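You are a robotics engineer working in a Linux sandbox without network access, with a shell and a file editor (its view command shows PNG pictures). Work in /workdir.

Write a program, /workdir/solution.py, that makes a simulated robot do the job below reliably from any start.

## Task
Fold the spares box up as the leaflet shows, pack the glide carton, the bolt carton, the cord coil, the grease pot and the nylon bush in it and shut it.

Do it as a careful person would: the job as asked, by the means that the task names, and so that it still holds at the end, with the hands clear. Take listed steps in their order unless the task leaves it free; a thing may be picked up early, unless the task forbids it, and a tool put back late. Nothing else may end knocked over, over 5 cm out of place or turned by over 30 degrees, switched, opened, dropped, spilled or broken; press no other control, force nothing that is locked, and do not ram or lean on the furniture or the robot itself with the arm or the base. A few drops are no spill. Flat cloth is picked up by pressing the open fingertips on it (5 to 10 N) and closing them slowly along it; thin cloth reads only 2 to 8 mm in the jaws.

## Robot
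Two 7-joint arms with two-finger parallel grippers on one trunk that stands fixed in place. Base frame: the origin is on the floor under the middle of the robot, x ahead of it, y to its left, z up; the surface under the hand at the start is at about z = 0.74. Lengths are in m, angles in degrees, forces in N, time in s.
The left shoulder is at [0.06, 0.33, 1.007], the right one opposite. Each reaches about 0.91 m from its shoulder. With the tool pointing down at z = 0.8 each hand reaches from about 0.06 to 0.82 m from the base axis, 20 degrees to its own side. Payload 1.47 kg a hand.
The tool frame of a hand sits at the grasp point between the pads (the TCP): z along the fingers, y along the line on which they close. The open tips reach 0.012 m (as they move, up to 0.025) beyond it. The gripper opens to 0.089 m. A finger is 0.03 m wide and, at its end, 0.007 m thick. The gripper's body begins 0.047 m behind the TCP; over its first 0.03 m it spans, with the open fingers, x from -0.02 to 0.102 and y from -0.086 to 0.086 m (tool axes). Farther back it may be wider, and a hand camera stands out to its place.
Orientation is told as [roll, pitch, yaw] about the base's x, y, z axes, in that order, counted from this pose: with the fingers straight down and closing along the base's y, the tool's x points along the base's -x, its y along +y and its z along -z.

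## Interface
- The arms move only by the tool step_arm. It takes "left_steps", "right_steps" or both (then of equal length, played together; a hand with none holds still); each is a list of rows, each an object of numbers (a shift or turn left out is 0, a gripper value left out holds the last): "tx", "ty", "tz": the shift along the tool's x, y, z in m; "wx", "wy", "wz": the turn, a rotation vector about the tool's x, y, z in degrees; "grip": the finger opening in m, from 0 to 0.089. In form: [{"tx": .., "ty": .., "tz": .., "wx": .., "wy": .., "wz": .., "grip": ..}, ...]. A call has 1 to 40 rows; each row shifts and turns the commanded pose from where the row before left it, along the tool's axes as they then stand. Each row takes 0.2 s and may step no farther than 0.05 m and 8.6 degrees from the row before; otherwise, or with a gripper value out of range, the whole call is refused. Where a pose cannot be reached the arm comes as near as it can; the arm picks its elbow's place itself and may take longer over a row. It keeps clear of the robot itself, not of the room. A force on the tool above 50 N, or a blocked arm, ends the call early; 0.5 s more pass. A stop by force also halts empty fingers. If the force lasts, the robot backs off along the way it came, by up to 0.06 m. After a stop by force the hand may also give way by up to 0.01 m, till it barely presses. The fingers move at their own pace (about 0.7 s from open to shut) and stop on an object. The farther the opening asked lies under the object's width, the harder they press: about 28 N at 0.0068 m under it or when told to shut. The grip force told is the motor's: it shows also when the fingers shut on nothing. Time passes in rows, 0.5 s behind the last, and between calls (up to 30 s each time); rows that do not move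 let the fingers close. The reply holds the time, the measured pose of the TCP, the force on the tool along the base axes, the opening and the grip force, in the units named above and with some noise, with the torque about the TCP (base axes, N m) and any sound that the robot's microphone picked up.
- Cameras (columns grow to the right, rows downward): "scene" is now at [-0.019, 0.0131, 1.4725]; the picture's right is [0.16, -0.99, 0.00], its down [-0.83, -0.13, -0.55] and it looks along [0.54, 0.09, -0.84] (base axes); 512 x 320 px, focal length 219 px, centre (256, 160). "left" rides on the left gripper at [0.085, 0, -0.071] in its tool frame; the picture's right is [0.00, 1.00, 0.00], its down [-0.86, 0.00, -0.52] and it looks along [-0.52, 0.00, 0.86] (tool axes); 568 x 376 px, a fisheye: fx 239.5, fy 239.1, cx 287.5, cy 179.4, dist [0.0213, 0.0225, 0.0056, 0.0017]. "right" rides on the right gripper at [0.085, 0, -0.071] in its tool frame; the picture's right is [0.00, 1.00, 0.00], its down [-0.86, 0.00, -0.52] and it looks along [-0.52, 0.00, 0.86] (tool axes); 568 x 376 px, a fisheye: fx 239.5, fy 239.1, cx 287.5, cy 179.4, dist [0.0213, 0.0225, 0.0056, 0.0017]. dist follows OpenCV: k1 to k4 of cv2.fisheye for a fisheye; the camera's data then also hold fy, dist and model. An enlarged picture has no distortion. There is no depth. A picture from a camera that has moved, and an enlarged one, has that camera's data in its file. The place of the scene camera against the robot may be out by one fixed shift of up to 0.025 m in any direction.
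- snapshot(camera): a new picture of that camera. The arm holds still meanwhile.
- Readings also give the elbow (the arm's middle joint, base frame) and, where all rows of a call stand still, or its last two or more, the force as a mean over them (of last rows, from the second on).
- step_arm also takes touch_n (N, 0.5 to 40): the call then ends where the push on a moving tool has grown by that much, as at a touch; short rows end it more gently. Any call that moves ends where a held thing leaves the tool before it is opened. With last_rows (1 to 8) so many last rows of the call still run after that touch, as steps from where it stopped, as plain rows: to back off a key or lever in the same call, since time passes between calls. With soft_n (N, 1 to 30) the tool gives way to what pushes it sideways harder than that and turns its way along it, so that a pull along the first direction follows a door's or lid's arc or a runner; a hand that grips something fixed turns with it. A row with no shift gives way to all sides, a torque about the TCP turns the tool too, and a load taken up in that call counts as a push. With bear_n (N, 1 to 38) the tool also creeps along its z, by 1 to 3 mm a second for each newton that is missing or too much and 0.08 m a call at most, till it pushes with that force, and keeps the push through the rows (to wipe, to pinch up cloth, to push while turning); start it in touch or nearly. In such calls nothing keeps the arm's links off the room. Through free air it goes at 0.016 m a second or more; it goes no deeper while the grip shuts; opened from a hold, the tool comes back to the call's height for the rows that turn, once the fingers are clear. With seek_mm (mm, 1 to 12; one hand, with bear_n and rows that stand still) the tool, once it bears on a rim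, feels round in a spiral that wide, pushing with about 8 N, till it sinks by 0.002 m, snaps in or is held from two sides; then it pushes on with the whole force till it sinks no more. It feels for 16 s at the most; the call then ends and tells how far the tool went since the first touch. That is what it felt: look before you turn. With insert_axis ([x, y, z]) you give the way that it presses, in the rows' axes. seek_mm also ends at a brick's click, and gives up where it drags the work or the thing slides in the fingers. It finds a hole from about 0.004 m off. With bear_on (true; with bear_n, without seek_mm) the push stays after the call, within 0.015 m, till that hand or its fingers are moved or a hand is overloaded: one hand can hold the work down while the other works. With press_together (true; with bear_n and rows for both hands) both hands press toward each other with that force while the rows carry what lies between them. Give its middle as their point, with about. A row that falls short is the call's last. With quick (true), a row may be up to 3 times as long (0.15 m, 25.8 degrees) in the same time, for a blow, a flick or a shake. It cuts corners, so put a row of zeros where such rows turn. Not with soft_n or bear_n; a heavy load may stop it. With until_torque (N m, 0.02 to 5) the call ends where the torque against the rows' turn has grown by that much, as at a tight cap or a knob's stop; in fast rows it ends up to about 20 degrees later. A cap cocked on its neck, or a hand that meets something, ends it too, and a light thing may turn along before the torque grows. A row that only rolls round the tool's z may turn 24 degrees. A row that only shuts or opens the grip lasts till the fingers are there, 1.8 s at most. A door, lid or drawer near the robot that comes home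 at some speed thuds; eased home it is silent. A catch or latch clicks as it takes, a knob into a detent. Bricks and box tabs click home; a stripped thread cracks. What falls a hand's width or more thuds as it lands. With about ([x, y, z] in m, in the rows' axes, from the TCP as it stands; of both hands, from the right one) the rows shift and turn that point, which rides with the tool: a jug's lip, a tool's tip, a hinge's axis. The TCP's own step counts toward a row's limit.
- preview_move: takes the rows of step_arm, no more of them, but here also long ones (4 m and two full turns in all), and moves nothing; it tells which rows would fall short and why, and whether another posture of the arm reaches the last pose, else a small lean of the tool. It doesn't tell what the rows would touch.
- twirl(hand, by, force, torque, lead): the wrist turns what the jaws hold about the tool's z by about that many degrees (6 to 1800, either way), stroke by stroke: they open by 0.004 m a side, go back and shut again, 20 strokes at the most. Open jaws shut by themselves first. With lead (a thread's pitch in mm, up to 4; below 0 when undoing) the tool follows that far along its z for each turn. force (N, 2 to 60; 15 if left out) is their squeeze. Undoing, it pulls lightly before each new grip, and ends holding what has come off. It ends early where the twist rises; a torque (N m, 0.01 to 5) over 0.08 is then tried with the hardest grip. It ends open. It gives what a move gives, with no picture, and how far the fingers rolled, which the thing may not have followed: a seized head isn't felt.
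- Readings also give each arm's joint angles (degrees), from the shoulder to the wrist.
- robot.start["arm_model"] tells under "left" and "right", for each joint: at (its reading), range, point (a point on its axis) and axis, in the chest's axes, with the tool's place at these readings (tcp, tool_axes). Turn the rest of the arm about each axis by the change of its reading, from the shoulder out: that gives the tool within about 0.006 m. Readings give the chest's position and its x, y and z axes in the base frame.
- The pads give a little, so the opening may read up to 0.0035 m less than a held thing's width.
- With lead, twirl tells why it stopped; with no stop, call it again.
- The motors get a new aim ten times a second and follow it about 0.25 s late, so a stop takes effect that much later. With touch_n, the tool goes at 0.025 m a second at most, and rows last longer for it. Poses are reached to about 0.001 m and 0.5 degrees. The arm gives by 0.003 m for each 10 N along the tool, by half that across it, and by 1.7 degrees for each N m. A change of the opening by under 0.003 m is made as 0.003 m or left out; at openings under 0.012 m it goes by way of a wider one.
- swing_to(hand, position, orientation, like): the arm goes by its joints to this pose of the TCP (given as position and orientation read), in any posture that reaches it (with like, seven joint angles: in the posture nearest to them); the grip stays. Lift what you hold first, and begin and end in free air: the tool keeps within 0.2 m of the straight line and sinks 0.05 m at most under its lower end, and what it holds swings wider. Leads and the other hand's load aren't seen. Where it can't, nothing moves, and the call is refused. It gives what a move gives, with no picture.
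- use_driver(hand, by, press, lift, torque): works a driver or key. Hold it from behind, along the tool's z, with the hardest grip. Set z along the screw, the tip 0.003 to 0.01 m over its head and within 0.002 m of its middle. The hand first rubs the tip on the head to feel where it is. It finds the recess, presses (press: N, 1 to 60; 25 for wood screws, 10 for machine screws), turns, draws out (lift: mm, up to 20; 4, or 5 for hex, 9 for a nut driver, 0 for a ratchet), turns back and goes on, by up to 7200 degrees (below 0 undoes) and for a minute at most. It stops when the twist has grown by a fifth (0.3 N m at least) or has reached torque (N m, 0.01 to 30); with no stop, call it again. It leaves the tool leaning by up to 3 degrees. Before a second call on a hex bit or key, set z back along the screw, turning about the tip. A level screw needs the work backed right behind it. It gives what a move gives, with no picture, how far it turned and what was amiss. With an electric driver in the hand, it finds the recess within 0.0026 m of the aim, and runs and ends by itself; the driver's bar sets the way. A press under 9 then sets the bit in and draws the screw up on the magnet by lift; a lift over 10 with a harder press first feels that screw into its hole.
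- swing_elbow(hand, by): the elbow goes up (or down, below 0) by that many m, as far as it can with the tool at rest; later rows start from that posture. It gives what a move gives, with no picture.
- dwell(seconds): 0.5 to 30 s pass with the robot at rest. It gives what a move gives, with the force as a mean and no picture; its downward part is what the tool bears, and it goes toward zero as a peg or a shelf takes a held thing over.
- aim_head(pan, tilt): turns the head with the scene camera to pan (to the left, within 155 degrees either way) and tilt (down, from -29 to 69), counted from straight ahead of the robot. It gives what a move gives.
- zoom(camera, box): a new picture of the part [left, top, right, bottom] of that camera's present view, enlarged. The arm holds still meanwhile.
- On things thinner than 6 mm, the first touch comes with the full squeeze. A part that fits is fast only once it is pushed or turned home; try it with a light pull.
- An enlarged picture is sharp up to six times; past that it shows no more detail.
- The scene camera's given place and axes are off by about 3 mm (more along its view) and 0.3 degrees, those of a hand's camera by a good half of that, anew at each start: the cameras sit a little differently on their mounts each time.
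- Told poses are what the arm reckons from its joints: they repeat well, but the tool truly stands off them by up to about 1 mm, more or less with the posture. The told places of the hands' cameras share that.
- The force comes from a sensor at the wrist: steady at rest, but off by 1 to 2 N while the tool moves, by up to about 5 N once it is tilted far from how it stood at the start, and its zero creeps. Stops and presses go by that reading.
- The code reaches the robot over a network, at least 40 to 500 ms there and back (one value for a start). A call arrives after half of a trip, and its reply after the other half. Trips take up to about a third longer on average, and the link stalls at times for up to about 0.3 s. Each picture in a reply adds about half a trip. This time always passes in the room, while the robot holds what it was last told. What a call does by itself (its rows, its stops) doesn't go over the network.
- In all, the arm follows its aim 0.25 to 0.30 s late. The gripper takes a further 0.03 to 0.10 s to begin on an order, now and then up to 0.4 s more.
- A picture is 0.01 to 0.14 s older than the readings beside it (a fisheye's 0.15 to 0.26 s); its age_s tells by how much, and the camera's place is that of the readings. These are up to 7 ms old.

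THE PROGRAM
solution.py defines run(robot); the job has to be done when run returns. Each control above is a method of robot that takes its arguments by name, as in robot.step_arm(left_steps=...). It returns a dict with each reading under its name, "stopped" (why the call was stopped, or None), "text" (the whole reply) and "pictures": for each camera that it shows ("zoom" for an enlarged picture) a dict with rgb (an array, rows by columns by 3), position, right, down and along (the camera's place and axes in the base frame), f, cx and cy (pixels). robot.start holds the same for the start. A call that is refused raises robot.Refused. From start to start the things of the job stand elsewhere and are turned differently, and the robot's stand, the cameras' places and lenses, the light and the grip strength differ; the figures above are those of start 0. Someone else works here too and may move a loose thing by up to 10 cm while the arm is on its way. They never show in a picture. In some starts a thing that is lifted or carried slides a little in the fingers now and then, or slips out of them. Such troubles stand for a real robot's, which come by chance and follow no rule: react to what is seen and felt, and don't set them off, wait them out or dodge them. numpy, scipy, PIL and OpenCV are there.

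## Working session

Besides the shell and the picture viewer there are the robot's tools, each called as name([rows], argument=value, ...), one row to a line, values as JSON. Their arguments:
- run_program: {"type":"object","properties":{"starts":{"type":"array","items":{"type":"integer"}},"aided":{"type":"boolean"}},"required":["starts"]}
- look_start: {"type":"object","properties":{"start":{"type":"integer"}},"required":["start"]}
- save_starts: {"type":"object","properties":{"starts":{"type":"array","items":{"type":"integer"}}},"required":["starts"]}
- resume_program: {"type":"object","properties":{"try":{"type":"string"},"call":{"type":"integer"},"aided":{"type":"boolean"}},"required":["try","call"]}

Start 0 reads:
clock: 0.0
left_position: [0.468, 0.1946, 0.9771]
left_orientation: [0.0, 0.0, 0.0]
left_force: [0.0, 0.0, 0.0]
left_torque: [0.0, 0.0, 0.0]
left_grip_width: 0.0887
left_gripper_force: 0.0
left_joint angles: [36.6, -8.2, -17.3, 123.9, -2.8, 64.1, -159.4]
left_elbow: [0.0749, 0.3379, 1.3037]
right_position: [0.5733, -0.3034, 0.9929]
right_orientation: [0.0, -0.1, -0.1]
right_force: [0.0, 0.0, 0.0]
right_torque: [0.0, 0.0, 0.0]
right_grip_width: 0.0887
right_gripper_force: 0.1
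right_joint angles: [114.3, -41.4, -89.2, 100.8, -41.9, 82.4, -147.8]
right_elbow: [0.1869, -0.4841, 1.2267]
chest position: [-0.0, 0.0, 1.0071]
chest axes: [[1.0, 0.0, 0.0], [0.0, 1.0, 0.0], [0.0, 0.0, 1.0]]
head pan, tilt: [9.0, 56.7]
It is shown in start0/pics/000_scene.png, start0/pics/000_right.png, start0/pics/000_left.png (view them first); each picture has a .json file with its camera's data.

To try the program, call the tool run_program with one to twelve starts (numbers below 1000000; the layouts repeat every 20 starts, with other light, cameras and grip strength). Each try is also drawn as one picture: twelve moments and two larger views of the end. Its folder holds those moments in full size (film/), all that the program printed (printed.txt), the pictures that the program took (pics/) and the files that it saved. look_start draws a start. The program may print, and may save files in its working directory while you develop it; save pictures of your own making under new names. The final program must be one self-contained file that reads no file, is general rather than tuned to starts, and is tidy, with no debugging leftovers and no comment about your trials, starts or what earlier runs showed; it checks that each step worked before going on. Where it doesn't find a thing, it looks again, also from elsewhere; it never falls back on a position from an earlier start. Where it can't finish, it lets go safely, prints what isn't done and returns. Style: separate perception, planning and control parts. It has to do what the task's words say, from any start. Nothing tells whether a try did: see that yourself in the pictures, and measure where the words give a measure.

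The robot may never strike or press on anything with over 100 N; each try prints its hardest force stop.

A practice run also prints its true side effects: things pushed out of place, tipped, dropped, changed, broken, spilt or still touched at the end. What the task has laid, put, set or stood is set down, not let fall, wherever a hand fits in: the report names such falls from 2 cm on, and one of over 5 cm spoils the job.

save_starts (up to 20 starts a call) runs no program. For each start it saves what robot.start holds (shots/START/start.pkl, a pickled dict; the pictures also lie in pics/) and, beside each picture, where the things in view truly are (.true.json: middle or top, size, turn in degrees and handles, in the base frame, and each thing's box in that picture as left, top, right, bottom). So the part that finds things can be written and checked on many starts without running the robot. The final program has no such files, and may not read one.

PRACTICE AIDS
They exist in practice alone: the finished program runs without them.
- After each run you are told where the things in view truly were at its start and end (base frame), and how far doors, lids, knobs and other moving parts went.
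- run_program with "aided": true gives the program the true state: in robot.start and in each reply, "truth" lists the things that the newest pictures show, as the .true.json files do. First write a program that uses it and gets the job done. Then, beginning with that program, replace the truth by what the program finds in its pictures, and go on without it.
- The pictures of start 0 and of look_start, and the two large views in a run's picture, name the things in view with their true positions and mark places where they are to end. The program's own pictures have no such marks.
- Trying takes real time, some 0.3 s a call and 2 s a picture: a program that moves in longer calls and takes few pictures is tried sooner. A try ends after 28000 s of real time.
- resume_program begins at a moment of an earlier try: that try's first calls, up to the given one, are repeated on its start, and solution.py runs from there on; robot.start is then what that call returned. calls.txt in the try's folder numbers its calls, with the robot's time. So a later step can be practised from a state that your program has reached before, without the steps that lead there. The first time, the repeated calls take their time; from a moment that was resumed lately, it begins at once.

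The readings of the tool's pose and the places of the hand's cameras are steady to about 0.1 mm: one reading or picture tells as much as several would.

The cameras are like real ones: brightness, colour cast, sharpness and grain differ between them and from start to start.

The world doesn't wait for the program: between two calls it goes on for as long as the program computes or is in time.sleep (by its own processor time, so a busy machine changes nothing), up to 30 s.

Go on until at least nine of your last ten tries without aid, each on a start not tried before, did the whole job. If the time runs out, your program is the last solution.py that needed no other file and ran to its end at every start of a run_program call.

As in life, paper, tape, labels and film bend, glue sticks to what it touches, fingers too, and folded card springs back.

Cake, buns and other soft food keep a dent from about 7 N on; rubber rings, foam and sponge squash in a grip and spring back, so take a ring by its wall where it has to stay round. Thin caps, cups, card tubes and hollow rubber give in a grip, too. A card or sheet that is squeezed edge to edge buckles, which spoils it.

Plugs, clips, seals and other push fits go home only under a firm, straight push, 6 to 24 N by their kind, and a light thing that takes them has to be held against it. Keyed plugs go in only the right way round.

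```bash
cd /workdir; ls -laR . | head -50; nproc; free -g; python3 -c "import numpy, scipy, cv2, PIL; print(numpy.__version__, scipy.__version__, cv2.__version__, PIL.__version__)"; python3 --version
```

```text
.:
total 16
drwxr-xr-x  4 agent agent 4096 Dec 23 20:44 .
drwxr-xr-x 22 root  root  4096 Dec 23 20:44 ..
drwxr-xr-x  2 agent agent 4096 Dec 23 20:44 pics
drwxr-xr-x  3 agent agent 4096 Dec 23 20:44 start0

./pics:
total 8
drwxr-xr-x 2 agent agent 4096 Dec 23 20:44 .
drwxr-xr-x 4 agent agent 4096 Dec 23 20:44 ..

./start0:
total 12
drwxr-xr-x 3 agent agent 4096 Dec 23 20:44 .
drwxr-xr-x 4 agent agent 4096 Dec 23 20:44 ..
drwxr-xr-x 2 agent agent 4096 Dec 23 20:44 pics

./start0/pics:
total 888
drwxr-xr-x 2 agent agent   4096 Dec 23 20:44 .
drwxr-xr-x 3 agent agent   4096 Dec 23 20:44 ..
-rw-r--r-- 1 agent agent    272 Jan  1  1970 000_left.json
-rw-r--r-- 1 agent agent 322412 Jan  1  1970 000_left.png
-rw-r--r-- 1 agent agent    273 Jan  1  1970 000_right.json
-rw-r--r-- 1 agent agent 278861 Jan  1  1970 000_right.png
-rw-r--r-- 1 agent agent    198 Jan  1  1970 000_scene.json
-rw-r--r-- 1 agent agent 279148 Jan  1  1970 000_scene.png
2
               total        used        free      shared  buff/cache   available
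Mem:               3           0           3           0           0           3
Swap:              0           0           0
2.3.5 1.16.1 4.12.0 12.3.0
Python 3.13.15
```

View /workdir/start0/pics/000_scene.png

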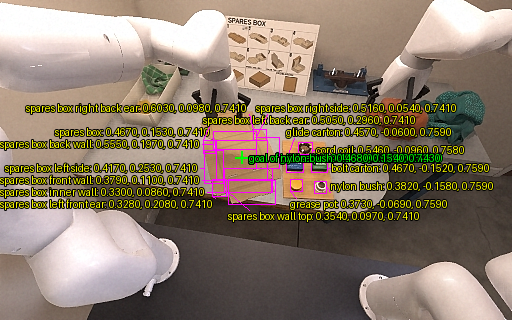

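View /workdir/start0/pics/000_right.png

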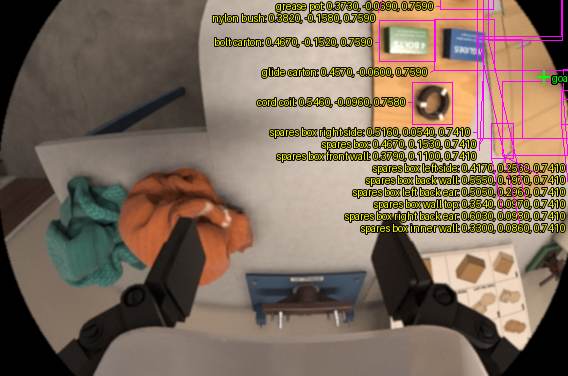

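View /workdir/start0/pics/000_left.png

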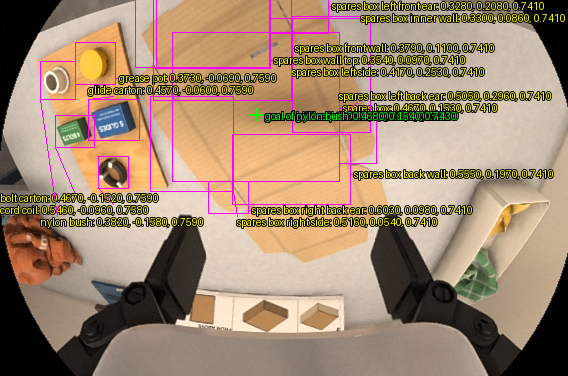

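save_starts(starts=[0,1,2,3,4,5,6,7,8,9,10,11,12,13,14,15,16,17,18,19])

```text
shots/0: start.pkl, pics/000_scene.true.json, pics/000_right.true.json, pics/000_left.true.json
shots/1: start.pkl, pics/000_scene.true.json, pics/000_right.true.json, pics/000_left.true.json
shots/2: start.pkl, pics/000_scene.true.json, pics/000_right.true.json, pics/000_left.true.json
shots/3: start.pkl, pics/000_scene.true.json, pics/000_right.true.json, pics/000_left.true.json
shots/4: start.pkl, pics/000_scene.true.json, pics/000_right.true.json, pics/000_left.true.json
shots/5: start.pkl, pics/000_scene.true.json, pics/000_right.true.json, pics/000_left.true.json
shots/6: start.pkl, pics/000_scene.true.json, pics/000_right.true.json, pics/000_left.true.json
shots/7: start.pkl, pics/000_scene.true.json, pics/000_right.true.json, pics/000_left.true.json
shots/8: start.pkl, pics/000_scene.true.json, pics/000_right.true.json, pics/000_left.true.json
shots/9: start.pkl, pics/000_scene.true.json, pics/000_right.true.json, pics/000_left.true.json
shots/10: start.pkl, pics/000_scene.true.json, pics/000_right.true.json, pics/000_left.true.json
shots/11: start.pkl, pics/000_scene.true.json, pics/000_right.true.json, pics/000_left.true.json
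shots/12: start.pkl, pics/000_scene.true.json, pics/000_right.true.json, pics/000_left.true.json
shots/13: start.pkl, pics/000_scene.true.json, pics/000_right.true.json, pics/000_left.true.json
shots/14: start.pkl, pics/000_scene.true.json, pics/000_right.true.json, pics/000_left.true.json
shots/15: start.pkl, pics/000_scene.true.json, pics/000_right.true.json, pics/000_left.true.json
shots/16: start.pkl, pics/000_scene.true.json, pics/000_right.true.json, pics/000_left.true.json
shots/17: start.pkl, pics/000_scene.true.json, pics/000_right.true.json, pics/000_left.true.json
shots/18: start.pkl, pics/000_scene.true.json, pics/000_right.true.json, pics/000_left.true.json
shots/19: start.pkl, pics/000_scene.true.json, pics/000_right.true.json, pics/000_left.true.json
```

```bash
cd /workdir; cat start0/pics/*.json; ls -R shots | head -40
```

```text
{"position": [0.3823, 0.1943, 1.0477], "right": [0.0031, 1.0, -0.0008], "down": [0.8559, -0.0023, 0.5171], "along": [0.5171, -0.0023, -0.8559], "f": 239.5, "cx": 287.5, "cy": 179.4, "fy": 239.1, "dist": [0.0213, 0.0225, 0.0056, 0.0017], "model": "fisheye", "age_s": 0.228}{"position": [0.4879, -0.3032, 1.0635], "right": [0.0037, 1.0, -0.0019], "down": [0.8553, -0.0023, 0.5182], "along": [0.5182, -0.0036, -0.8553], "f": 239.5, "cx": 287.5, "cy": 179.4, "fy": 239.1, "dist": [0.0213, 0.0225, 0.0056, 0.0017], "model": "fisheye", "age_s": 0.169}{"position": [-0.019, 0.0131, 1.4725], "right": [0.1557, -0.9878, 0.0], "down": [-0.8259, -0.1301, -0.5485], "along": [0.5419, 0.0854, -0.8361], "f": 218.7, "cx": 256.0, "cy": 160.0, "age_s": 0.045}shots:
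0
1
10
11
12
13
14
15
16
17
18
19
2
3
4
5
6
7
8
9

shots/0:
pics
start.pkl

shots/0/pics:
000_left.json
000_left.png
000_left.true.json
000_right.json
000_right.png
000_right.true.json
000_scene.json
000_scene.png
000_scene.true.json

shots/1:
pics
start.pkl
```

```bash
cd /workdir; python3 -m json.tool shots/0/pics/000_scene.true.json | tr -d ' \n' | sed 's/},{/},\n{/g'; echo; python3 -c "
import pickle
s=pickle.load(open('shots/0/start.pkl','rb'))
for k,v in s.items():
    if k=='pictures':
        for c,p in v.items(): print(c,{a:(b if a!='rgb' else b.shape) for a,b in p.items()})
    else: print(k,v)
"
```

```text
{"time_s":0.0,"things":[{"name":"sparesbox","centre":[0.467,0.153,0.741],"size":[0.173,0.148,0.003],"yaw":-64.0,"tilt":0,"foot_top_z":[0.74,0.743],"box":[216,140,267,180]},
{"name":"glidecarton","centre":[0.457,-0.06,0.759],"size":[0.06,0.042,0.02],"yaw":-84.0,"tilt":0,"foot_top_z":[0.749,0.769],"box":[286,159,303,172]},
{"name":"sparesboxinside","top":[0.468,0.154,0.743],"size":[0.146,0.111],"yaw":-64.0},
{"name":"boltcarton","centre":[0.467,-0.152,0.759],"size":[0.055,0.034,0.02],"yaw":-84.0,"tilt":0,"foot_top_z":[0.749,0.769],"box":[311,161,327,172]},
{"name":"cordcoil","centre":[0.546,-0.096,0.758],"size":[0.052,0.052,0.019],"yaw":-84.0,"tilt":0,"foot_top_z":[0.749,0.768],"box":[298,142,312,154]},
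{"name":"greasepot","centre":[0.373,-0.069,0.759],"size":[0.042,0.042,0.021],"yaw":-84.0,"tilt":0,"foot_top_z":[0.749,0.77],"box":[290,179,302,191]},
{"name":"nylonbush","centre":[0.382,-0.158,0.759],"size":[0.042,0.042,0.021],"yaw":-84.0,"tilt":0,"foot_top_z":[0.749,0.77],"box":[314,181,326,193]},
{"name":"sparesboxleftside","centre":[0.417,0.253,0.741],"moves":"turns","axis":[0.9,0.44,0.0],"pivot":[0.428,0.231,0.741],"now":0.0,"shut_open":[90.0,0.0],"box":[204,150,223,183]},
{"name":"sparesboxbackwall","centre":[0.555,0.197,0.741],"moves":"turns","axis":[0.44,-0.9,0.0],"pivot":[0.533,0.186,0.741],"now":-0.0,"shut_open":[90.0,0.0],"box":[213,131,256,149]},
{"name":"sparesboxleftbackear","centre":[0.505,0.296,0.741],"handles":[[0.528,0.296,0.741]],"moves":"turns","axis":[0.44,-0.9,0.0],"pivot":[0.48,0.284,0.741],"now":0.0,"shut_open":[90.0,0.0],"box":[203,140,215,153]},
{"name":"sparesboxfrontwall","centre":[0.379,0.11,0.741],"moves":"turns","axis":[-0.44,0.9,0.0],"pivot":[0.4,0.12,0.741],"now":-0.0,"shut_open":[90.0,0.0],"box":[224,168,272,192]},
{"name":"sparesboxleftfrontear","centre":[0.328,0.208,0.741],"handles":[[0.312,0.189,0.741]],"moves":"turns","axis":[-0.44,0.9,0.0],"pivot":[0.354,0.222,0.741],"now":-0.0,"shut_open":[90.0,0.0],"box":[212,179,226,196]},
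{"name":"sparesboxrightside","centre":[0.516,0.054,0.741],"moves":"turns","axis":[-0.9,-0.44,0.0],"pivot":[0.505,0.076,0.741],"now":0.0,"shut_open":[90.0,0.0],"box":[256,137,279,168]},
{"name":"sparesboxwalltop","centre":[0.354,0.097,0.741],"moves":"turns","axis":[-0.44,0.9,0.0],"pivot":[0.357,0.099,0.741],"now":-0.0,"shut_open":[90.0,0.0],"box":[228,179,271,192]},
{"name":"sparesboxrightbackear","centre":[0.603,0.098,0.741],"handles":[[0.62,0.111,0.741]],"moves":"turns","axis":[0.44,-0.9,0.0],"pivot":[0.579,0.085,0.741],"now":0.0,"shut_open":[90.0,0.0],"box":[253,129,266,140]},
{"name":"sparesboxinnerwall","centre":[0.33,0.086,0.741],"handles":[[0.316,0.079,0.741]],"moves":"turns","axis":[-0.44,0.9,0.0],"pivot":[0.351,0.096,0.741],"now":-0.0,"shut_open":[90.0,0.0],"box":[228,180,275,204]}]}
stopped None
text clock: 0.0
left_position: [0.468, 0.1946, 0.9771]
left_orientation: [0.0, 0.0, 0.0]
left_force: [0.0, 0.0, 0.0]
left_torque: [0.0, 0.0, 0.0]
left_grip_width: 0.0887
left_gripper_force: 0.0
left_joint angles: [36.6, -8.2, -17.3, 123.9, -2.8, 64.1, -159.4]
left_elbow: [0.0749, 0.3379, 1.3037]
right_position: [0.5733, -0.3034, 0.9929]
right_orientation: [0.0, -0.1, -0.1]
right_force: [0.0, 0.0, 0.0]
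right_torque: [0.0, 0.0, 0.0]
right_grip_width: 0.0887
right_gripper_force: 0.1
right_joint angles: [114.3, -41.4, -89.2, 100.8, -41.9, 82.4, -147.8]
right_elbow: [0.1869, -0.4841, 1.2267]
chest position: [-0.0, 0.0, 1.0071]
chest axes: [[1.0, 0.0, 0.0], [0.0, 1.0, 0.0], [0.0, 0.0, 1.0]]
head pan, tilt: [9.0, 56.7]
clock 0.0
left_position [0.468, 0.1946, 0.9771]
left_orientation [0.0, 0.0, 0.0]
left_force [0.0, 0.0, 0.0]
left_torque [0.0, 0.0, 0.0]
left_grip_width 0.0887
left_gripper_force 0.0
left_joint angles [36.6, -8.2, -17.3, 123.9, -2.8, 64.1, -159.4]
left_elbow [0.0749, 0.3379, 1.3037]
right_position [0.5733, -0.3034, 0.9929]
right_orientation [0.0, -0.1, -0.1]
right_force [0.0, 0.0, 0.0]
right_torque [0.0, 0.0, 0.0]
right_grip_width 0.0887
right_gripper_force 0.1
right_joint angles [114.3, -41.4, -89.2, 100.8, -41.9, 82.4, -147.8]
right_elbow [0.1869, -0.4841, 1.2267]
chest position [-0.0, 0.0, 1.0071]
chest axes [[1.0, 0.0, 0.0], [0.0, 1.0, 0.0], [0.0, 0.0, 1.0]]
head pan, tilt [9.0, 56.7]
scene {'position': array([-0.019 ,  0.0131,  1.4725]), 'right': array([ 0.1557, -0.9878,  0.    ]), 'down': array([-0.8259, -0.1301, -0.5485]), 'along': array([ 0.5419,  0.0854, -0.8361]), 'f': 218.7, 'cx': 256.0, 'cy': 160.0, 'age_s': 0.045, 'rgb': (320, 512, 3)}
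right {'position': array([ 0.4879, -0.3032,  1.0635]), 'right': array([ 0.0037,  1.    , -0.0019]), 'down': array([ 0.8553, -0.0023,  0.5182]), 'along': array([ 0.5182, -0.0036, -0.8553]), 'f': 239.5, 'cx': 287.5, 'cy': 179.4, 'fy': 239.1, 'dist': array([0.0213, 0.0225, 0.0056, 0.0017]), 'model': 'fisheye', 'age_s': 0.169, 'rgb': (376, 568, 3)}
left {'position': array([0.3823, 0.1943, 1.0477]), 'right': array([ 3.1e-03,  1.0e+00, -8.0e-04]), 'down': array([ 0.8559, -0.0023,  0.5171]), 'along': array([ 0.5171, -0.0023, -0.8559]), 'f': 239.5, 'cx': 287.5, 'cy': 179.4, 'fy': 239.1, 'dist': array([0.0213, 0.0225, 0.0056, 0.0017]), 'model': 'fisheye', 'age_s': 0.228, 'rgb': (376, 568, 3)}
arm_model {'left': {'at': [36.62, -8.23, -17.34, 123.85, -2.77, 64.05, -159.37], 'range': [[-175.0, 175.0], [-116.0, 118.0], [-175.0, 175.0], [-3.0, 181.0], [-175.0, 175.0], [-95.0, 178.0], [-175.0, 175.0]], 'point': [[0.06, 0.33, 0.0], [0.06, 0.33, 0.0], [0.0263, 0.355, 0.29], [0.0755, 0.338, 0.2972], [0.3967, 0.221, 0.2168], [0.3967, 0.221, 0.2168], [0.4678, 0.1942, 0.1198]], 'axis': [[0.0, 0.0, -1.0], [0.5965, 0.8026, 0.0], [0.1149, -0.0854, -0.9897], [0.3326, 0.9421, -0.0427], [-0.8414, 0.3169, 0.4378], [0.3528, 0.9357, 0.0008], [0.0, -0.0008, 1.0]], 'slides': [False, False, False, False, False, False, False], 'tcp': [0.4678, 0.1944, -0.03], 'tool_axes': [[-1.0, 0.0005, 0.0], [0.0005, 1.0, 0.0008], [0.0, 0.0008, -1.0]]}, 'right': {'at': [114.28, -41.38, -89.16, 100.84, -41.88, 82.39, -147.81], 'range': [[-175.0, 175.0], [-116.0, 118.0], [-175.0, 175.0], [-3.0, 181.0], [-175.0, 175.0], [-95.0, 178.0], [-175.0, 175.0]], 'point': [[0.06, -0.33, 0.0], [0.06, -0.33, 0.0], [0.1396, -0.5066, 0.2199], [0.1873, -0.4844, 0.2204], [0.5087, -0.3437, 0.2325], [0.5087, -0.3437, 0.2325], [0.5732, -0.3033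, 0.1356]], 'axis': [[0.0, 0.0, 1.0], [-0.9115, -0.4112, 0.0], [0.2718, -0.6026, 0.7503], [-0.3218, 0.6779, 0.661], [0.8397, 0.5269, -0.1316], [-0.5317, 0.8469, -0.0011], [0.0013, -0.0005, -1.0]], 'slides': [False, False, False, False, False, False, False], 'tcp': [0.5734, -0.3034, -0.0142], 'tool_axes': [[-1.0, 0.0012, -0.0013], [0.0012, 1.0, -0.0005], [0.0013, -0.0005, -1.0]]}}
```

```bash
cd /workdir; python3 -c "
from PIL import Image
W,H=512,320
for part in range(2):
    im=Image.new('RGB',(W*3,H*4))
    for i in range(10):
        im.paste(Image.open(f'shots/{part*10+i}/pics/000_scene.png'),((i%3)*W,(i//3)*H))
    im.save(f'pics/scenes{part}.png')
"
```

```text
(no output)
```

View /workdir/pics/scenes0.png

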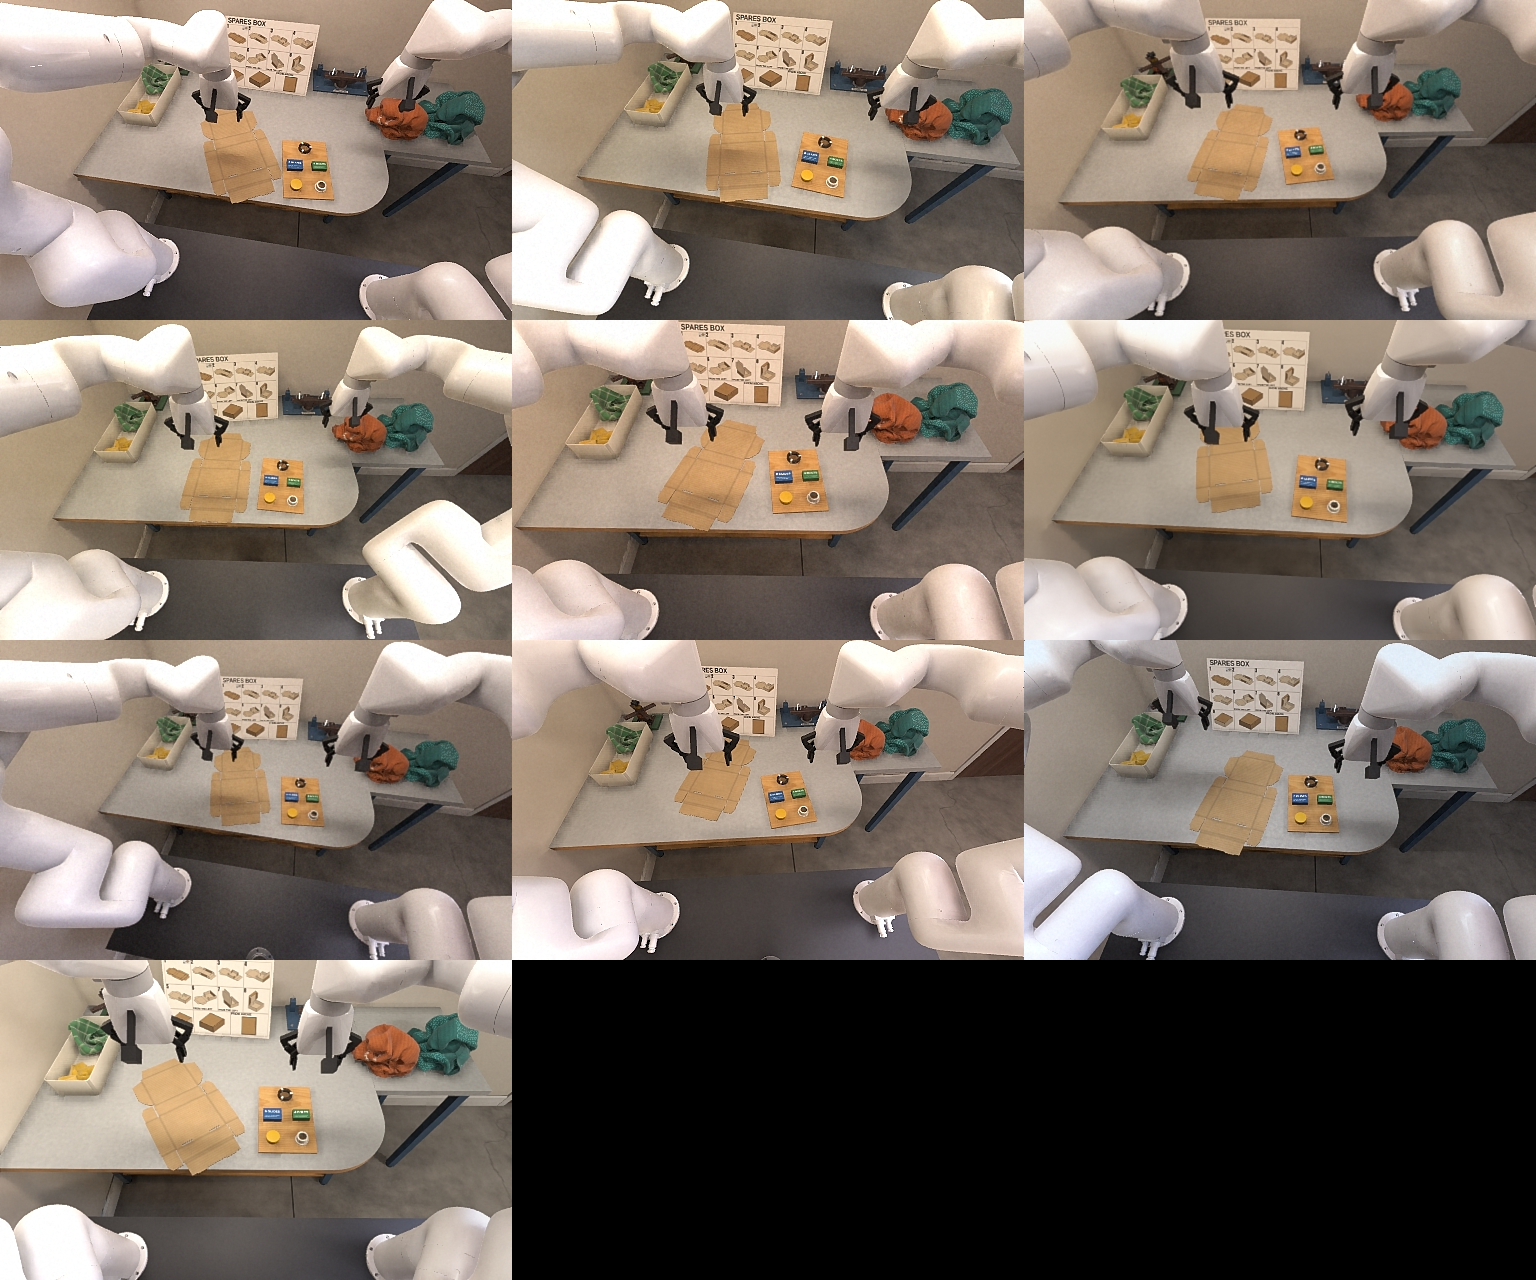

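View /workdir/pics/scenes1.png

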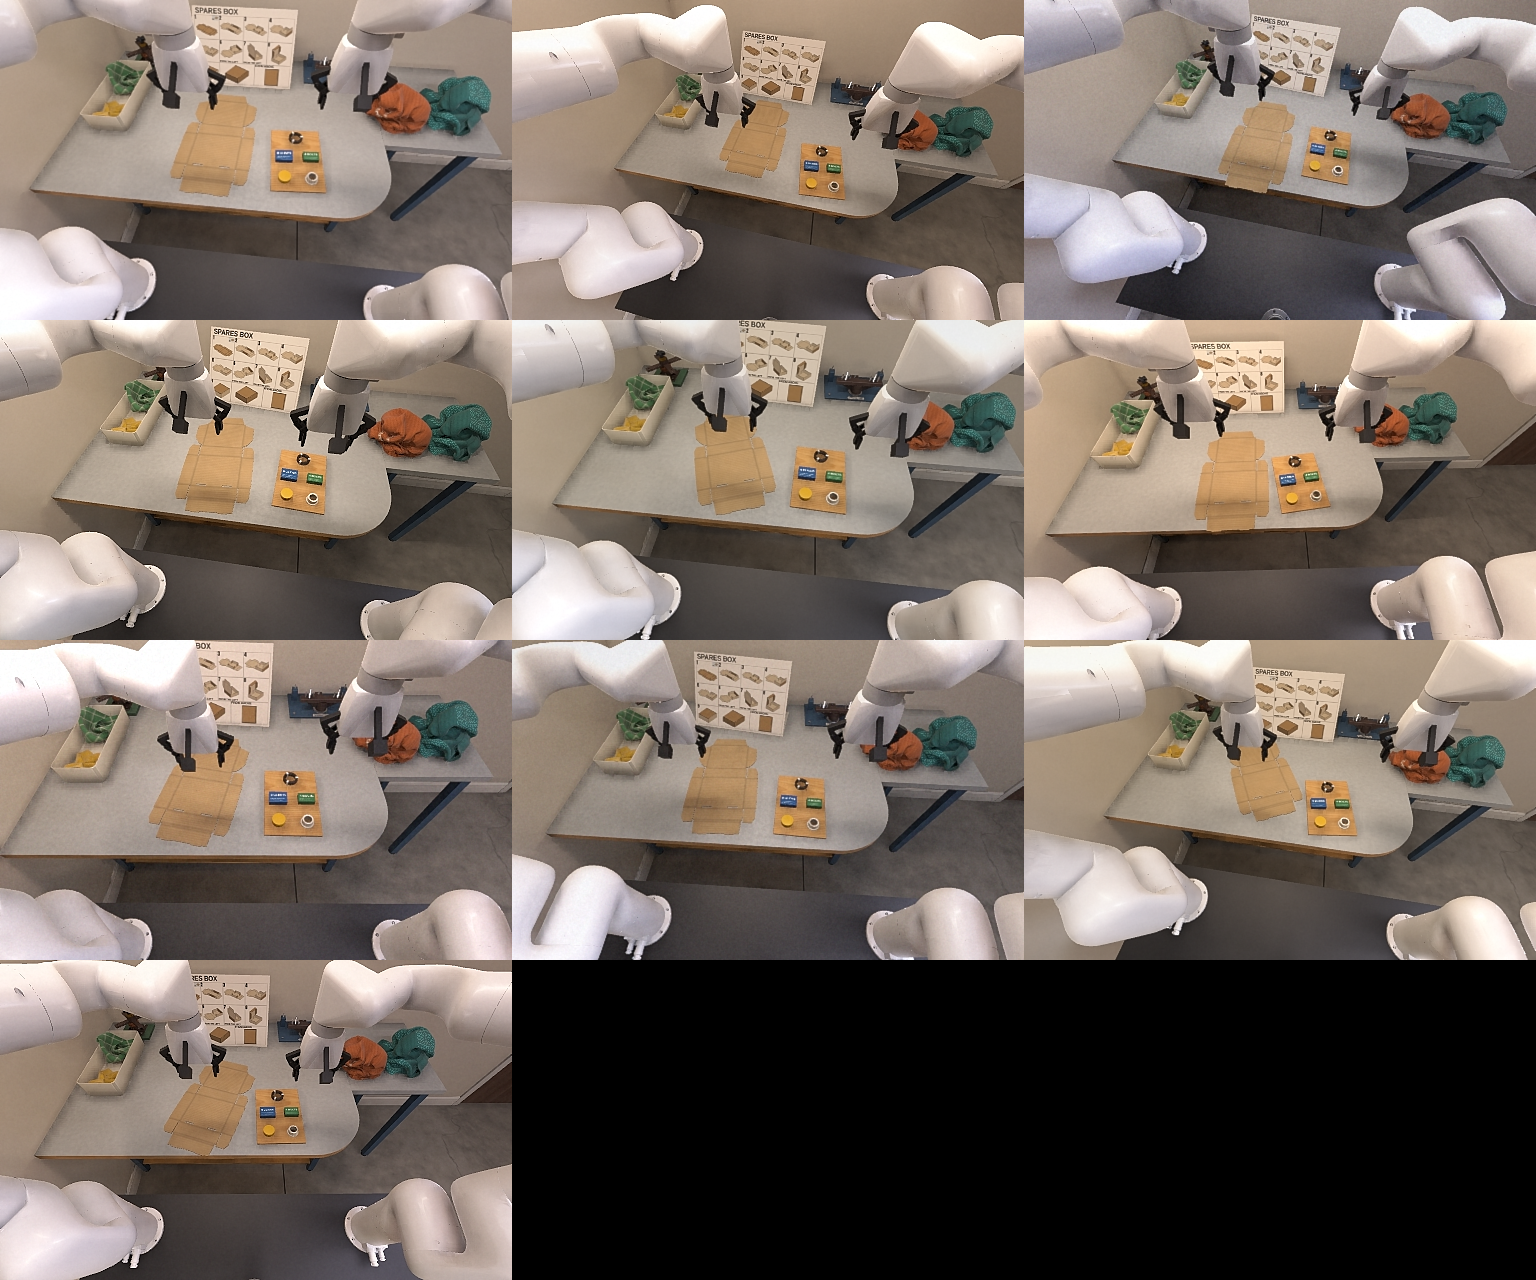

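```bash
cd /workdir; python3 -c "
import json
for i in range(20):
    T={}
    for c in ['scene','left','right']:
        for t in json.load(open(f'shots/{i}/pics/000_{c}.true.json'))['things']: T[t['name']]=t
    print(i, len(T))
    for n in ['spares box','spares box inside','glide carton','bolt carton','cord coil','grease pot','nylon bush']:
        t=T.get(n)
        if t: print('   ',n,t.get('centre',t.get('top')),t['size'],t['yaw'])
    if i==0: print(list(T))
" | head -60
```

```text
0 16
    spares box [0.467, 0.153, 0.741] [0.173, 0.148, 0.003] -64.0
    spares box inside [0.468, 0.154, 0.743] [0.146, 0.111] -64.0
    glide carton [0.457, -0.06, 0.759] [0.06, 0.042, 0.02] -84.0
    bolt carton [0.467, -0.152, 0.759] [0.055, 0.034, 0.02] -84.0
    cord coil [0.546, -0.096, 0.758] [0.052, 0.052, 0.019] -84.0
    grease pot [0.373, -0.069, 0.759] [0.042, 0.042, 0.021] -84.0
    nylon bush [0.382, -0.158, 0.759] [0.042, 0.042, 0.021] -84.0
['spares box', 'glide carton', 'spares box inside', 'bolt carton', 'cord coil', 'grease pot', 'nylon bush', 'spares box left side', 'spares box back wall', 'spares box left back ear', 'spares box front wall', 'spares box left front ear', 'spares box right side', 'spares box wall top', 'spares box right back ear', 'spares box inner wall']
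1 16
    spares box [0.47, 0.198, 0.741] [0.173, 0.148, 0.003] -77.0
    spares box inside [0.472, 0.199, 0.743] [0.146, 0.111] -77.0
    glide carton [0.499, -0.052, 0.759] [0.06, 0.042, 0.02] -95.0
    bolt carton [0.491, -0.144, 0.759] [0.055, 0.034, 0.02] -95.0
    cord coil [0.58, -0.105, 0.758] [0.052, 0.052, 0.019] -95.0
    grease pot [0.415, -0.044, 0.759] [0.042, 0.042, 0.021] -95.0
    nylon bush [0.406, -0.133, 0.759] [0.042, 0.042, 0.021] -95.0
2 16
    spares box [0.48, 0.196, 0.741] [0.173, 0.148, 0.003] -101.0
    spares box inside [0.482, 0.196, 0.743] [0.146, 0.111] -101.0
    glide carton [0.487, -0.05, 0.759] [0.06, 0.042, 0.02] -84.0
    bolt carton [0.497, -0.143, 0.759] [0.055, 0.034, 0.02] -84.0
    cord coil [0.576, -0.086, 0.758] [0.052, 0.052, 0.019] -84.0
    grease pot [0.402, -0.06, 0.759] [0.042, 0.042, 0.021] -84.0
    nylon bush [0.412, -0.149, 0.759] [0.042, 0.042, 0.021] -84.0
3 16
    spares box [0.476, 0.17, 0.741] [0.173, 0.148, 0.003] -92.0
    spares box inside [0.478, 0.17, 0.743] [0.146, 0.111] -92.0
    glide carton [0.482, -0.054, 0.759] [0.06, 0.042, 0.02] -95.0
    bolt carton [0.474, -0.147, 0.759] [0.055, 0.034, 0.02] -95.0
    cord coil [0.562, -0.106, 0.758] [0.052, 0.052, 0.019] -95.0
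    grease pot [0.397, -0.047, 0.759] [0.042, 0.042, 0.021] -95.0
    nylon bush [0.389, -0.136, 0.759] [0.042, 0.042, 0.021] -95.0
4 16
    spares box [0.482, 0.2, 0.741] [0.173, 0.148, 0.003] -108.0
    spares box inside [0.483, 0.199, 0.743] [0.146, 0.111] -108.0
    glide carton [0.485, -0.057, 0.759] [0.06, 0.042, 0.02] -86.0
    bolt carton [0.492, -0.15, 0.759] [0.055, 0.034, 0.02] -86.0
    cord coil [0.573, -0.096, 0.758] [0.052, 0.052, 0.019] -86.0
    grease pot [0.401, -0.063, 0.759] [0.042, 0.042, 0.021] -86.0
    nylon bush [0.407, -0.153, 0.759] [0.042, 0.042, 0.021] -86.0
5 16
    spares box [0.538, 0.222, 0.741] [0.173, 0.148, 0.003] -77.0
    spares box inside [0.54, 0.223, 0.743] [0.146, 0.111] -77.0
    glide carton [0.475, -0.053, 0.759] [0.06, 0.042, 0.02] -95.0
    bolt carton [0.467, -0.146, 0.759] [0.055, 0.034, 0.02] -95.0
    cord coil [0.556, -0.105, 0.758] [0.052, 0.052, 0.019] -95.0
    grease pot [0.39, -0.046, 0.759] [0.042, 0.042, 0.021] -95.0
    nylon bush [0.383, -0.136, 0.759] [0.042, 0.042, 0.021] -95.0
6 16
    spares box [0.507, 0.187, 0.741] [0.173, 0.148, 0.003] -76.0
    spares box inside [0.508, 0.188, 0.743] [0.146, 0.111] -76.0
    glide carton [0.497, -0.055, 0.759] [0.06, 0.042, 0.02] -85.0
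    bolt carton [0.505, -0.148, 0.759] [0.055, 0.034, 0.02] -85.0
    cord coil [0.585, -0.092, 0.758] [0.052, 0.052, 0.019] -85.0
    grease pot [0.412, -0.062, 0.759] [0.042, 0.042, 0.021] -85.0
    nylon bush [0.42, -0.152, 0.759] [0.042, 0.042, 0.021] -85.0
7 16
    spares box [0.565, 0.206, 0.741] [0.173, 0.148, 0.003] -107.0
    spares box inside [0.567, 0.205, 0.743] [0.146, 0.111] -107.0Exception ignored on flushing sys.stdout:
BrokenPipeError: [Errno 32] Broken pipe
```

```bash
cd /workdir; cat > solution.py <<'EOF'
import numpy as np, pickle
from scipy.spatial.transform import Rotation as Rot
from PIL import Image
R0=np.diag([-1.,1,-1])
def pose(r,h):
    return np.array(r[h+'_position']), Rot.from_euler('xyz',r[h+'_orientation'],degrees=True).as_matrix()@R0
def rows(p0,Ra,p1,Rb,grip=None):
    rv=Rot.from_matrix(Ra.T@Rb).as_rotvec()
    n=int(max(1,np.ceil(np.linalg.norm(p1-p0)/0.04),np.ceil(np.degrees(np.linalg.norm(rv))/8)))
    out=[]
    for i in range(n):
        R=Ra@Rot.from_rotvec(rv*i/n).as_matrix()
        t=R.T@(p1-p0)/n; w=np.degrees(rv/n)
        d=dict(tx=t[0],ty=t[1],tz=t[2],wx=w[0],wy=w[1],wz=w[2])
        if grip is not None: d['grip']=grip
        out.append({k:float(v) for k,v in d.items()})
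    return out
def run(robot):
    r=robot.start
    def go(h,p,e,grip=None):
        nonlocal r
        p0,Ra=pose(r,h)
        r=robot.step_arm(**{h+'_steps':rows(p0,Ra,np.array(p),Rot.from_euler('xyz',e,degrees=True).as_matrix()@R0,grip)})
        print(r['text'], list(r), list(r.get('pictures',{})))
    go('left',[0.45,0.55,1.0],[0,0,0])
    z=robot.zoom(camera='scene',box=[215,8,330,100]); print(z['text'])
    for b in ([220,25,272,62],[268,25,322,62],[220,46,272,78],[264,46,318,78],[220,66,272,98],[264,66,318,98]):
        robot.zoom(camera='scene',box=b)
    robot.zoom(camera='scene',box=[180,100,350,210])
    go('left',[0.6,0.17,0.93],[0,-40,0])
    robot.snapshot(camera='left')
    robot.zoom(camera='left',box=[170,60,400,230])
    go('left',[0.52,0.17,0.93],[0,31,0])
    robot.snapshot(camera='left')
    robot.zoom(camera='left',box=[130,40,440,300])
EOF
```

```text
(no output)
```

run_program(starts=[0], aided=true)

```text
start 0: the program ran to its end; ended at 13 s after 15 calls; force stops 0; side effects: none; picture: runs/002_start0/film.png
truly, at the start (base frame, m): spares box middle [0.467, 0.153, 0.741], turned -64.0 degrees; glide carton middle [0.457, -0.06, 0.759], turned -84.0 degrees; spares box inside top [0.468, 0.154, 0.743], turned -64.0 degrees; bolt carton middle [0.467, -0.152, 0.759], turned -84.0 degrees; cord coil middle [0.546, -0.096, 0.758], turned -84.0 degrees; grease pot middle [0.373, -0.069, 0.759], turned -84.0 degrees; nylon bush middle [0.382, -0.158, 0.759], turned -84.0 degrees; spares box left side middle [0.417, 0.253, 0.741], turned to 0.0 degrees (shut 90.0, open 0.0); spares box back wall middle [0.555, 0.197, 0.741], turned to -0.0 degrees (shut 90.0, open 0.0); spares box left back ear middle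 [0.505, 0.296, 0.741], turned to 0.0 degrees (shut 90.0, open 0.0); spares box front wall middle [0.379, 0.11, 0.741], turned to -0.0 degrees (shut 90.0, open 0.0); spares box left front ear middle [0.328, 0.208, 0.741], turned to -0.0 degrees (shut 90.0, open 0.0); spares box right side middle [0.516, 0.054, 0.741], turned to 0.0 degrees (shut 90.0, open 0.0); spares box wall top middle [0.354, 0.097, 0.741], turned to -0.0 degrees (shut 90.0, open 0.0); spares box right back ear middle [0.603, 0.098, 0.741], turned to 0.0 degrees (shut 90.0, open 0.0); spares box inner wall middle [0.33, 0.086, 0.741], turned to -0.0 degrees (shut 90.0, open 0.0)
truly, at the end (base frame, m): spares box middle [0.467, 0.153, 0.741], turned -64.0 degrees; glide carton middle [0.457, -0.06, 0.759], turned -84.0 degrees; spares box inside top [0.468, 0.154, 0.743], turned -64.0 degrees; bolt carton middle [0.467, -0.152, 0.759], turned -84.0 degrees; cord coil middle [0.546, -0.096, 0.758], turned -84.0 degrees; grease pot middle [0.373, -0.069, 0.759], turned -84.0 degrees; nylon bush middle [0.382, -0.158, 0.759], turned -84.0 degrees; spares box back wall middle [0.555, 0.197, 0.741], turned to -0.0 degrees (shut 90.0, open 0.0); spares box right back ear middle [0.603, 0.098, 0.741], turned to 0.0 degrees (shut 90.0, open 0.0); spares box right side middle [0.516, 0.054, 0.741], turned to 0.0 degrees (shut 90.0, open 0.0); spares box left back ear middle [0.505, 0.296, 0.741], turned to 0.0 degrees (shut 90.0, open 0.0); spares box left side middle [0.417, 0.253, 0.741], turned to 0.0 degrees (shut 90.0, open 0.0); spares box lid middle [0.638, 0.239, 0.741], turned to 0.0 degrees (shut 90.0, open 0.0); spares box front wall middle [0.379, 0.11, 0.741], turned to -0.0 degrees (shut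 90.0, open 0.0); spares box right lid wing middle [0.685, 0.15, 0.741], turned to 0.0 degrees (shut 90.0, open 0.0); spares box left lid wing middle [0.596, 0.33, 0.741], turned to 0.0 degrees (shut 90.0, open 0.0)
truly, parts that move: spares box left side turns from 90 (shut) to 0 (open) degrees: 0 at the start, 0 to 0 on the way, 0 at the end; spares box back wall turns from 90 (shut) to 0 (open) degrees: -0 at the start, -0 to -0 on the way, -0 at the end; spares box left back ear turns from 90 (shut) to 0 (open) degrees: 0 at the start, 0 to 0 on the way, 0 at the end; spares box front wall turns from 90 (shut) to 0 (open) degrees: -0 at the start, -0 to -0 on the way, -0 at the end; spares box left front ear turns from 90 (shut) to 0 (open) degrees: -0 at the start, -0 to -0 on the way, -0 at the end; spares box right side turns from 90 (shut) to 0 (open) degrees: 0 at the start, 0 to 0 on the way, 0 at the end; spares box wall top turns from 90 (shut) to 0 (open) degrees: -0 at the start, -0 to -0 on the way, -0 at the end; spares box right back ear turns from 90 (shut) to 0 (open) degrees: 0 at the start, 0 to 0 on the way, 0 at the end
f its own
clock: 8.9
left_position: [0.6003, 0.1711, 0.9291]
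left_orientation: [0.4, -39.9, -0.1]
left_force: [0.0, 0.6, 0.2]
left_torque: [-0.07, 0.01, -0.06]
left_grip_width: 0.0887
left_gripper_force: 0.0
left_joint angles: [122.4, -20.7, -103.0, 128.0, -82.2, 27.8, -98.3]
left_elbow: [0.1651, 0.3991, 1.2771]
right_position: [0.5733, -0.3034, 0.9928]
right_orientation: [0.0, -0.1, -0.1]
right_force: [-0.2, -0.1, 0.0]
right_torque: [0.01, -0.03, 0.0]
right_grip_width: 0.0887
right_gripper_force: 0.1
right_joint angles: [114.3, -41.4, -89.2, 100.9, -41.9, 82.4, -147.8]
right_elbow: [0.1872, -0.4839, 1.2269]
left joints allow a turn about the tool's z of: [70.0, -280.0]
chest position: [-0.0, 0.0, 1.0071]
chest axes: [[1.0, 0.0, 0.0], [0.0, 1.0, 0.0], [0.0, 0.0, 1.0]]
head pan, tilt: [9.0, 56.7] ['stopped', 'text', 'clock', 'left_position', 'left_orientation', 'left_force', 'left_torque', 'left_grip_width', 'left_gripper_force', 'left_joint angles', 'left_elbow', 'right_position', 'right_orientation', 'right_force', 'right_torque', 'right_grip_width', 'right_gripper_force', 'right_joint angles', 'right_elbow', "left joints allow a turn about the tool's z of", 'chest position', 'chest axes', 'head pan, tilt', 'truth', 'pictures'] []
clock: 12.3
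left_position: [0.5203, 0.1701, 0.9297]
left_orientation: [-0.2, 31.1, -0.3]
left_force: [0.3, 0.5, 0.3]
left_torque: [-0.06, 0.02, 0.04]
left_grip_width: 0.0887
left_gripper_force: 0.1
left_joint angles: [152.3, -51.4, -111.5, 79.0, -27.4, 104.5, -139.3]
left_elbow: [0.2962, 0.399, 1.175]
right_position: [0.5733, -0.3034, 0.9928]
right_orientation: [0.0, -0.1, -0.1]
right_force: [0.1, -0.3, 0.0]
right_torque: [0.04, 0.02, -0.01]
right_grip_width: 0.0887
right_gripper_force: 0.1
right_joint angles: [114.3, -41.4, -89.1, 100.9, -41.9, 82.4, -147.8]
right_elbow: [0.1872, -0.4839, 1.2269]
left joints allow a turn about the tool's z of: [50.0, -330.0]
chest position: [-0.0, 0.0, 1.0071]
chest axes: [[1.0, -0.0001, 0.0], [0.0001, 1.0, 0.0], [0.0, 0.0, 1.0]]
head pan, tilt: [9.0, 56.7] ['stopped', 'text', 'clock', 'left_position', 'left_orientation', 'left_force', 'left_torque', 'left_grip_width', 'left_gripper_force', 'left_joint angles', 'left_elbow', 'right_position', 'right_orientation', 'right_force', 'right_torque', 'right_grip_width', 'right_gripper_force', 'right_joint angles', 'right_elbow', "left joints allow a turn about the tool's z of", 'chest position', 'chest axes', 'head pan, tilt', 'truth', 'pictures'] []
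```

```bash
cd /workdir; ls -R runs/002_start0; cat runs/002_start0/calls.txt; head -70 runs/002_start0/printed.txt; python3 -c "
from PIL import Image; import glob
for f in sorted(glob.glob('runs/002_start0/pics/*.png')): print(f, Image.open(f).size)"
```

```text
runs/002_start0:
calls.txt
film
film.png
pics
printed.txt
solution.py

runs/002_start0/film:
00_0s.png
01_0s.png
02_5s.png
03_5s.png
04_5s.png
05_5s.png
06_12s.png
07_12s.png
08_12s.png
09_12s.png
10_13s.png
11_13s.png

runs/002_start0/pics:
000_left.json
000_left.png
000_right.json
000_right.png
000_scene.json
000_scene.png
002_zoom.json
002_zoom.png
003_zoom.json
003_zoom.png
004_zoom.json
004_zoom.png
005_zoom.json
005_zoom.png
006_zoom.json
006_zoom.png
007_zoom.json
007_zoom.png
008_zoom.json
008_zoom.png
009_zoom.json
009_zoom.png
012_left.json
012_left.png
013_zoom.json
013_zoom.png
016_left.json
016_left.png
017_zoom.json
017_zoom.png
1 2.5 s step_arm
2 2.7 s zoom
3 3.0 s zoom
4 3.4 s zoom
5 3.7 s zoom
6 4.1 s zoom
7 4.4 s zoom
8 4.7 s zoom
9 5.1 s zoom
10 8.9 s step_arm
11 9.2 s snapshot
12 9.5 s zoom
13 12.3 s step_arm
14 12.6 s snapshot
15 12.9 s zoom
clock: 2.5
left_position: [0.4502, 0.5502, 0.9993]
left_orientation: [-0.2, 0.0, -0.1]
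left_force: [0.4, -0.2, 0.1]
left_torque: [0.01, 0.06, -0.01]
left_grip_width: 0.0887
left_gripper_force: 0.1
left_joint angles: [66.0, -45.8, -73.0, 114.1, -43.3, 84.5, -175.4]
left_elbow: [0.025, 0.532, 1.222]
right_position: [0.5733, -0.3037, 0.9928]
right_orientation: [0.0, -0.1, -0.1]
right_force: [0.0, -0.2, 0.1]
right_torque: [0.02, 0.0, 0.0]
right_grip_width: 0.0887
right_gripper_force: 0.1
right_joint angles: [114.3, -41.4, -89.2, 100.9, -41.9, 82.4, -147.8]
right_elbow: [0.187, -0.4848, 1.227]
left joints allow a turn about the tool's z of: [10.0, -360.0]
chest position: [-0.0, -0.0001, 1.0071]
chest axes: [[1.0, 0.0, 0.0], [0.0, 1.0, 0.0001], [0.0, -0.0001, 1.0]]
head pan, tilt: [9.0, 56.7] ['stopped', 'text', 'clock', 'left_position', 'left_orientation', 'left_force', 'left_torque', 'left_grip_width', 'left_gripper_force', 'left_joint angles', 'left_elbow', 'right_position', 'right_orientation', 'right_force', 'right_torque', 'right_grip_width', 'right_gripper_force', 'right_joint angles', 'right_elbow', "left joints allow a turn about the tool's z of", 'chest position', 'chest axes', 'head pan, tilt', 'truth', 'pictures'] []
3.48 times; it has an f, cx and cy of its own
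clock: 8.9
left_position: [0.6003, 0.1711, 0.9291]
left_orientation: [0.4, -39.9, -0.1]
left_force: [0.0, 0.6, 0.2]
left_torque: [-0.07, 0.01, -0.06]
left_grip_width: 0.0887
left_gripper_force: 0.0
left_joint angles: [122.4, -20.7, -103.0, 128.0, -82.2, 27.8, -98.3]
left_elbow: [0.1651, 0.3991, 1.2771]
right_position: [0.5733, -0.3034, 0.9928]
right_orientation: [0.0, -0.1, -0.1]
right_force: [-0.2, -0.1, 0.0]
right_torque: [0.01, -0.03, 0.0]
right_grip_width: 0.0887
right_gripper_force: 0.1
right_joint angles: [114.3, -41.4, -89.2, 100.9, -41.9, 82.4, -147.8]
right_elbow: [0.1872, -0.4839, 1.2269]
left joints allow a turn about the tool's z of: [70.0, -280.0]
chest position: [-0.0, 0.0, 1.0071]
chest axes: [[1.0, 0.0, 0.0], [0.0, 1.0, 0.0], [0.0, 0.0, 1.0]]
head pan, tilt: [9.0, 56.7] ['stopped', 'text', 'clock', 'left_position', 'left_orientation', 'left_force', 'left_torque', 'left_grip_width', 'left_gripper_force', 'left_joint angles', 'left_elbow', 'right_position', 'right_orientation', 'right_force', 'right_torque', 'right_grip_width', 'right_gripper_force', 'right_joint angles', 'right_elbow', "left joints allow a turn about the tool's z of", 'chest position', 'chest axes', 'head pan, tilt', 'truth', 'pictures'] []
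clock: 12.3
left_position: [0.5203, 0.1701, 0.9297]
left_orientation: [-0.2, 31.1, -0.3]
left_force: [0.3, 0.5, 0.3]
left_torque: [-0.06, 0.02, 0.04]
left_grip_width: 0.0887
left_gripper_force: 0.1
left_joint angles: [152.3, -51.4, -111.5, 79.0, -27.4, 104.5, -139.3]
left_elbow: [0.2962, 0.399, 1.175]
right_position: [0.5733, -0.3034, 0.9928]
right_orientation: [0.0, -0.1, -0.1]
right_force: [0.1, -0.3, 0.0]
right_torque: [0.04, 0.02, -0.01]
right_grip_width: 0.0887
right_gripper_force: 0.1
right_joint angles: [114.3, -41.4, -89.1, 100.9, -41.9, 82.4, -147.8]
right_elbow: [0.1872, -0.4839, 1.2269]
left joints allow a turn about the tool's z of: [50.0, -330.0]
chest position: [-0.0, 0.0, 1.0071]
chest axes: [[1.0, -0.0001, 0.0], [0.0001, 1.0, 0.0], [0.0, 0.0, 1.0]]
head pan, tilt: [9.0, 56.7] ['stopped', 'text', 'clock', 'left_position', 'left_orientation', 'left_force', 'left_torque', 'left_grip_width', 'left_gripper_force', 'left_joint angles', 'left_elbow', 'right_position', 'right_orientation', 'right_force', 'right_torque', 'right_grip_width', 'right_gripper_force', 'right_joint angles', 'right_elbow', "left joints allow a turn about the tool's z of", 'chest position', 'chest axes', 'head pan, tilt', 'truth', 'pictures'] []
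runs/002_start0/pics/000_left.png (568, 376)
runs/002_start0/pics/000_right.png (568, 376)
runs/002_start0/pics/000_scene.png (512, 320)
runs/002_start0/pics/002_zoom.png (512, 320)
runs/002_start0/pics/003_zoom.png (512, 320)
runs/002_start0/pics/004_zoom.png (512, 320)
runs/002_start0/pics/005_zoom.png (512, 320)
runs/002_start0/pics/006_zoom.png (512, 320)
runs/002_start0/pics/007_zoom.png (512, 320)
runs/002_start0/pics/008_zoom.png (512, 320)
runs/002_start0/pics/009_zoom.png (512, 320)
runs/002_start0/pics/012_left.png (568, 376)
runs/002_start0/pics/013_zoom.png (568, 568)
runs/002_start0/pics/016_left.png (568, 376)
runs/002_start0/pics/017_zoom.png (568, 568)
```

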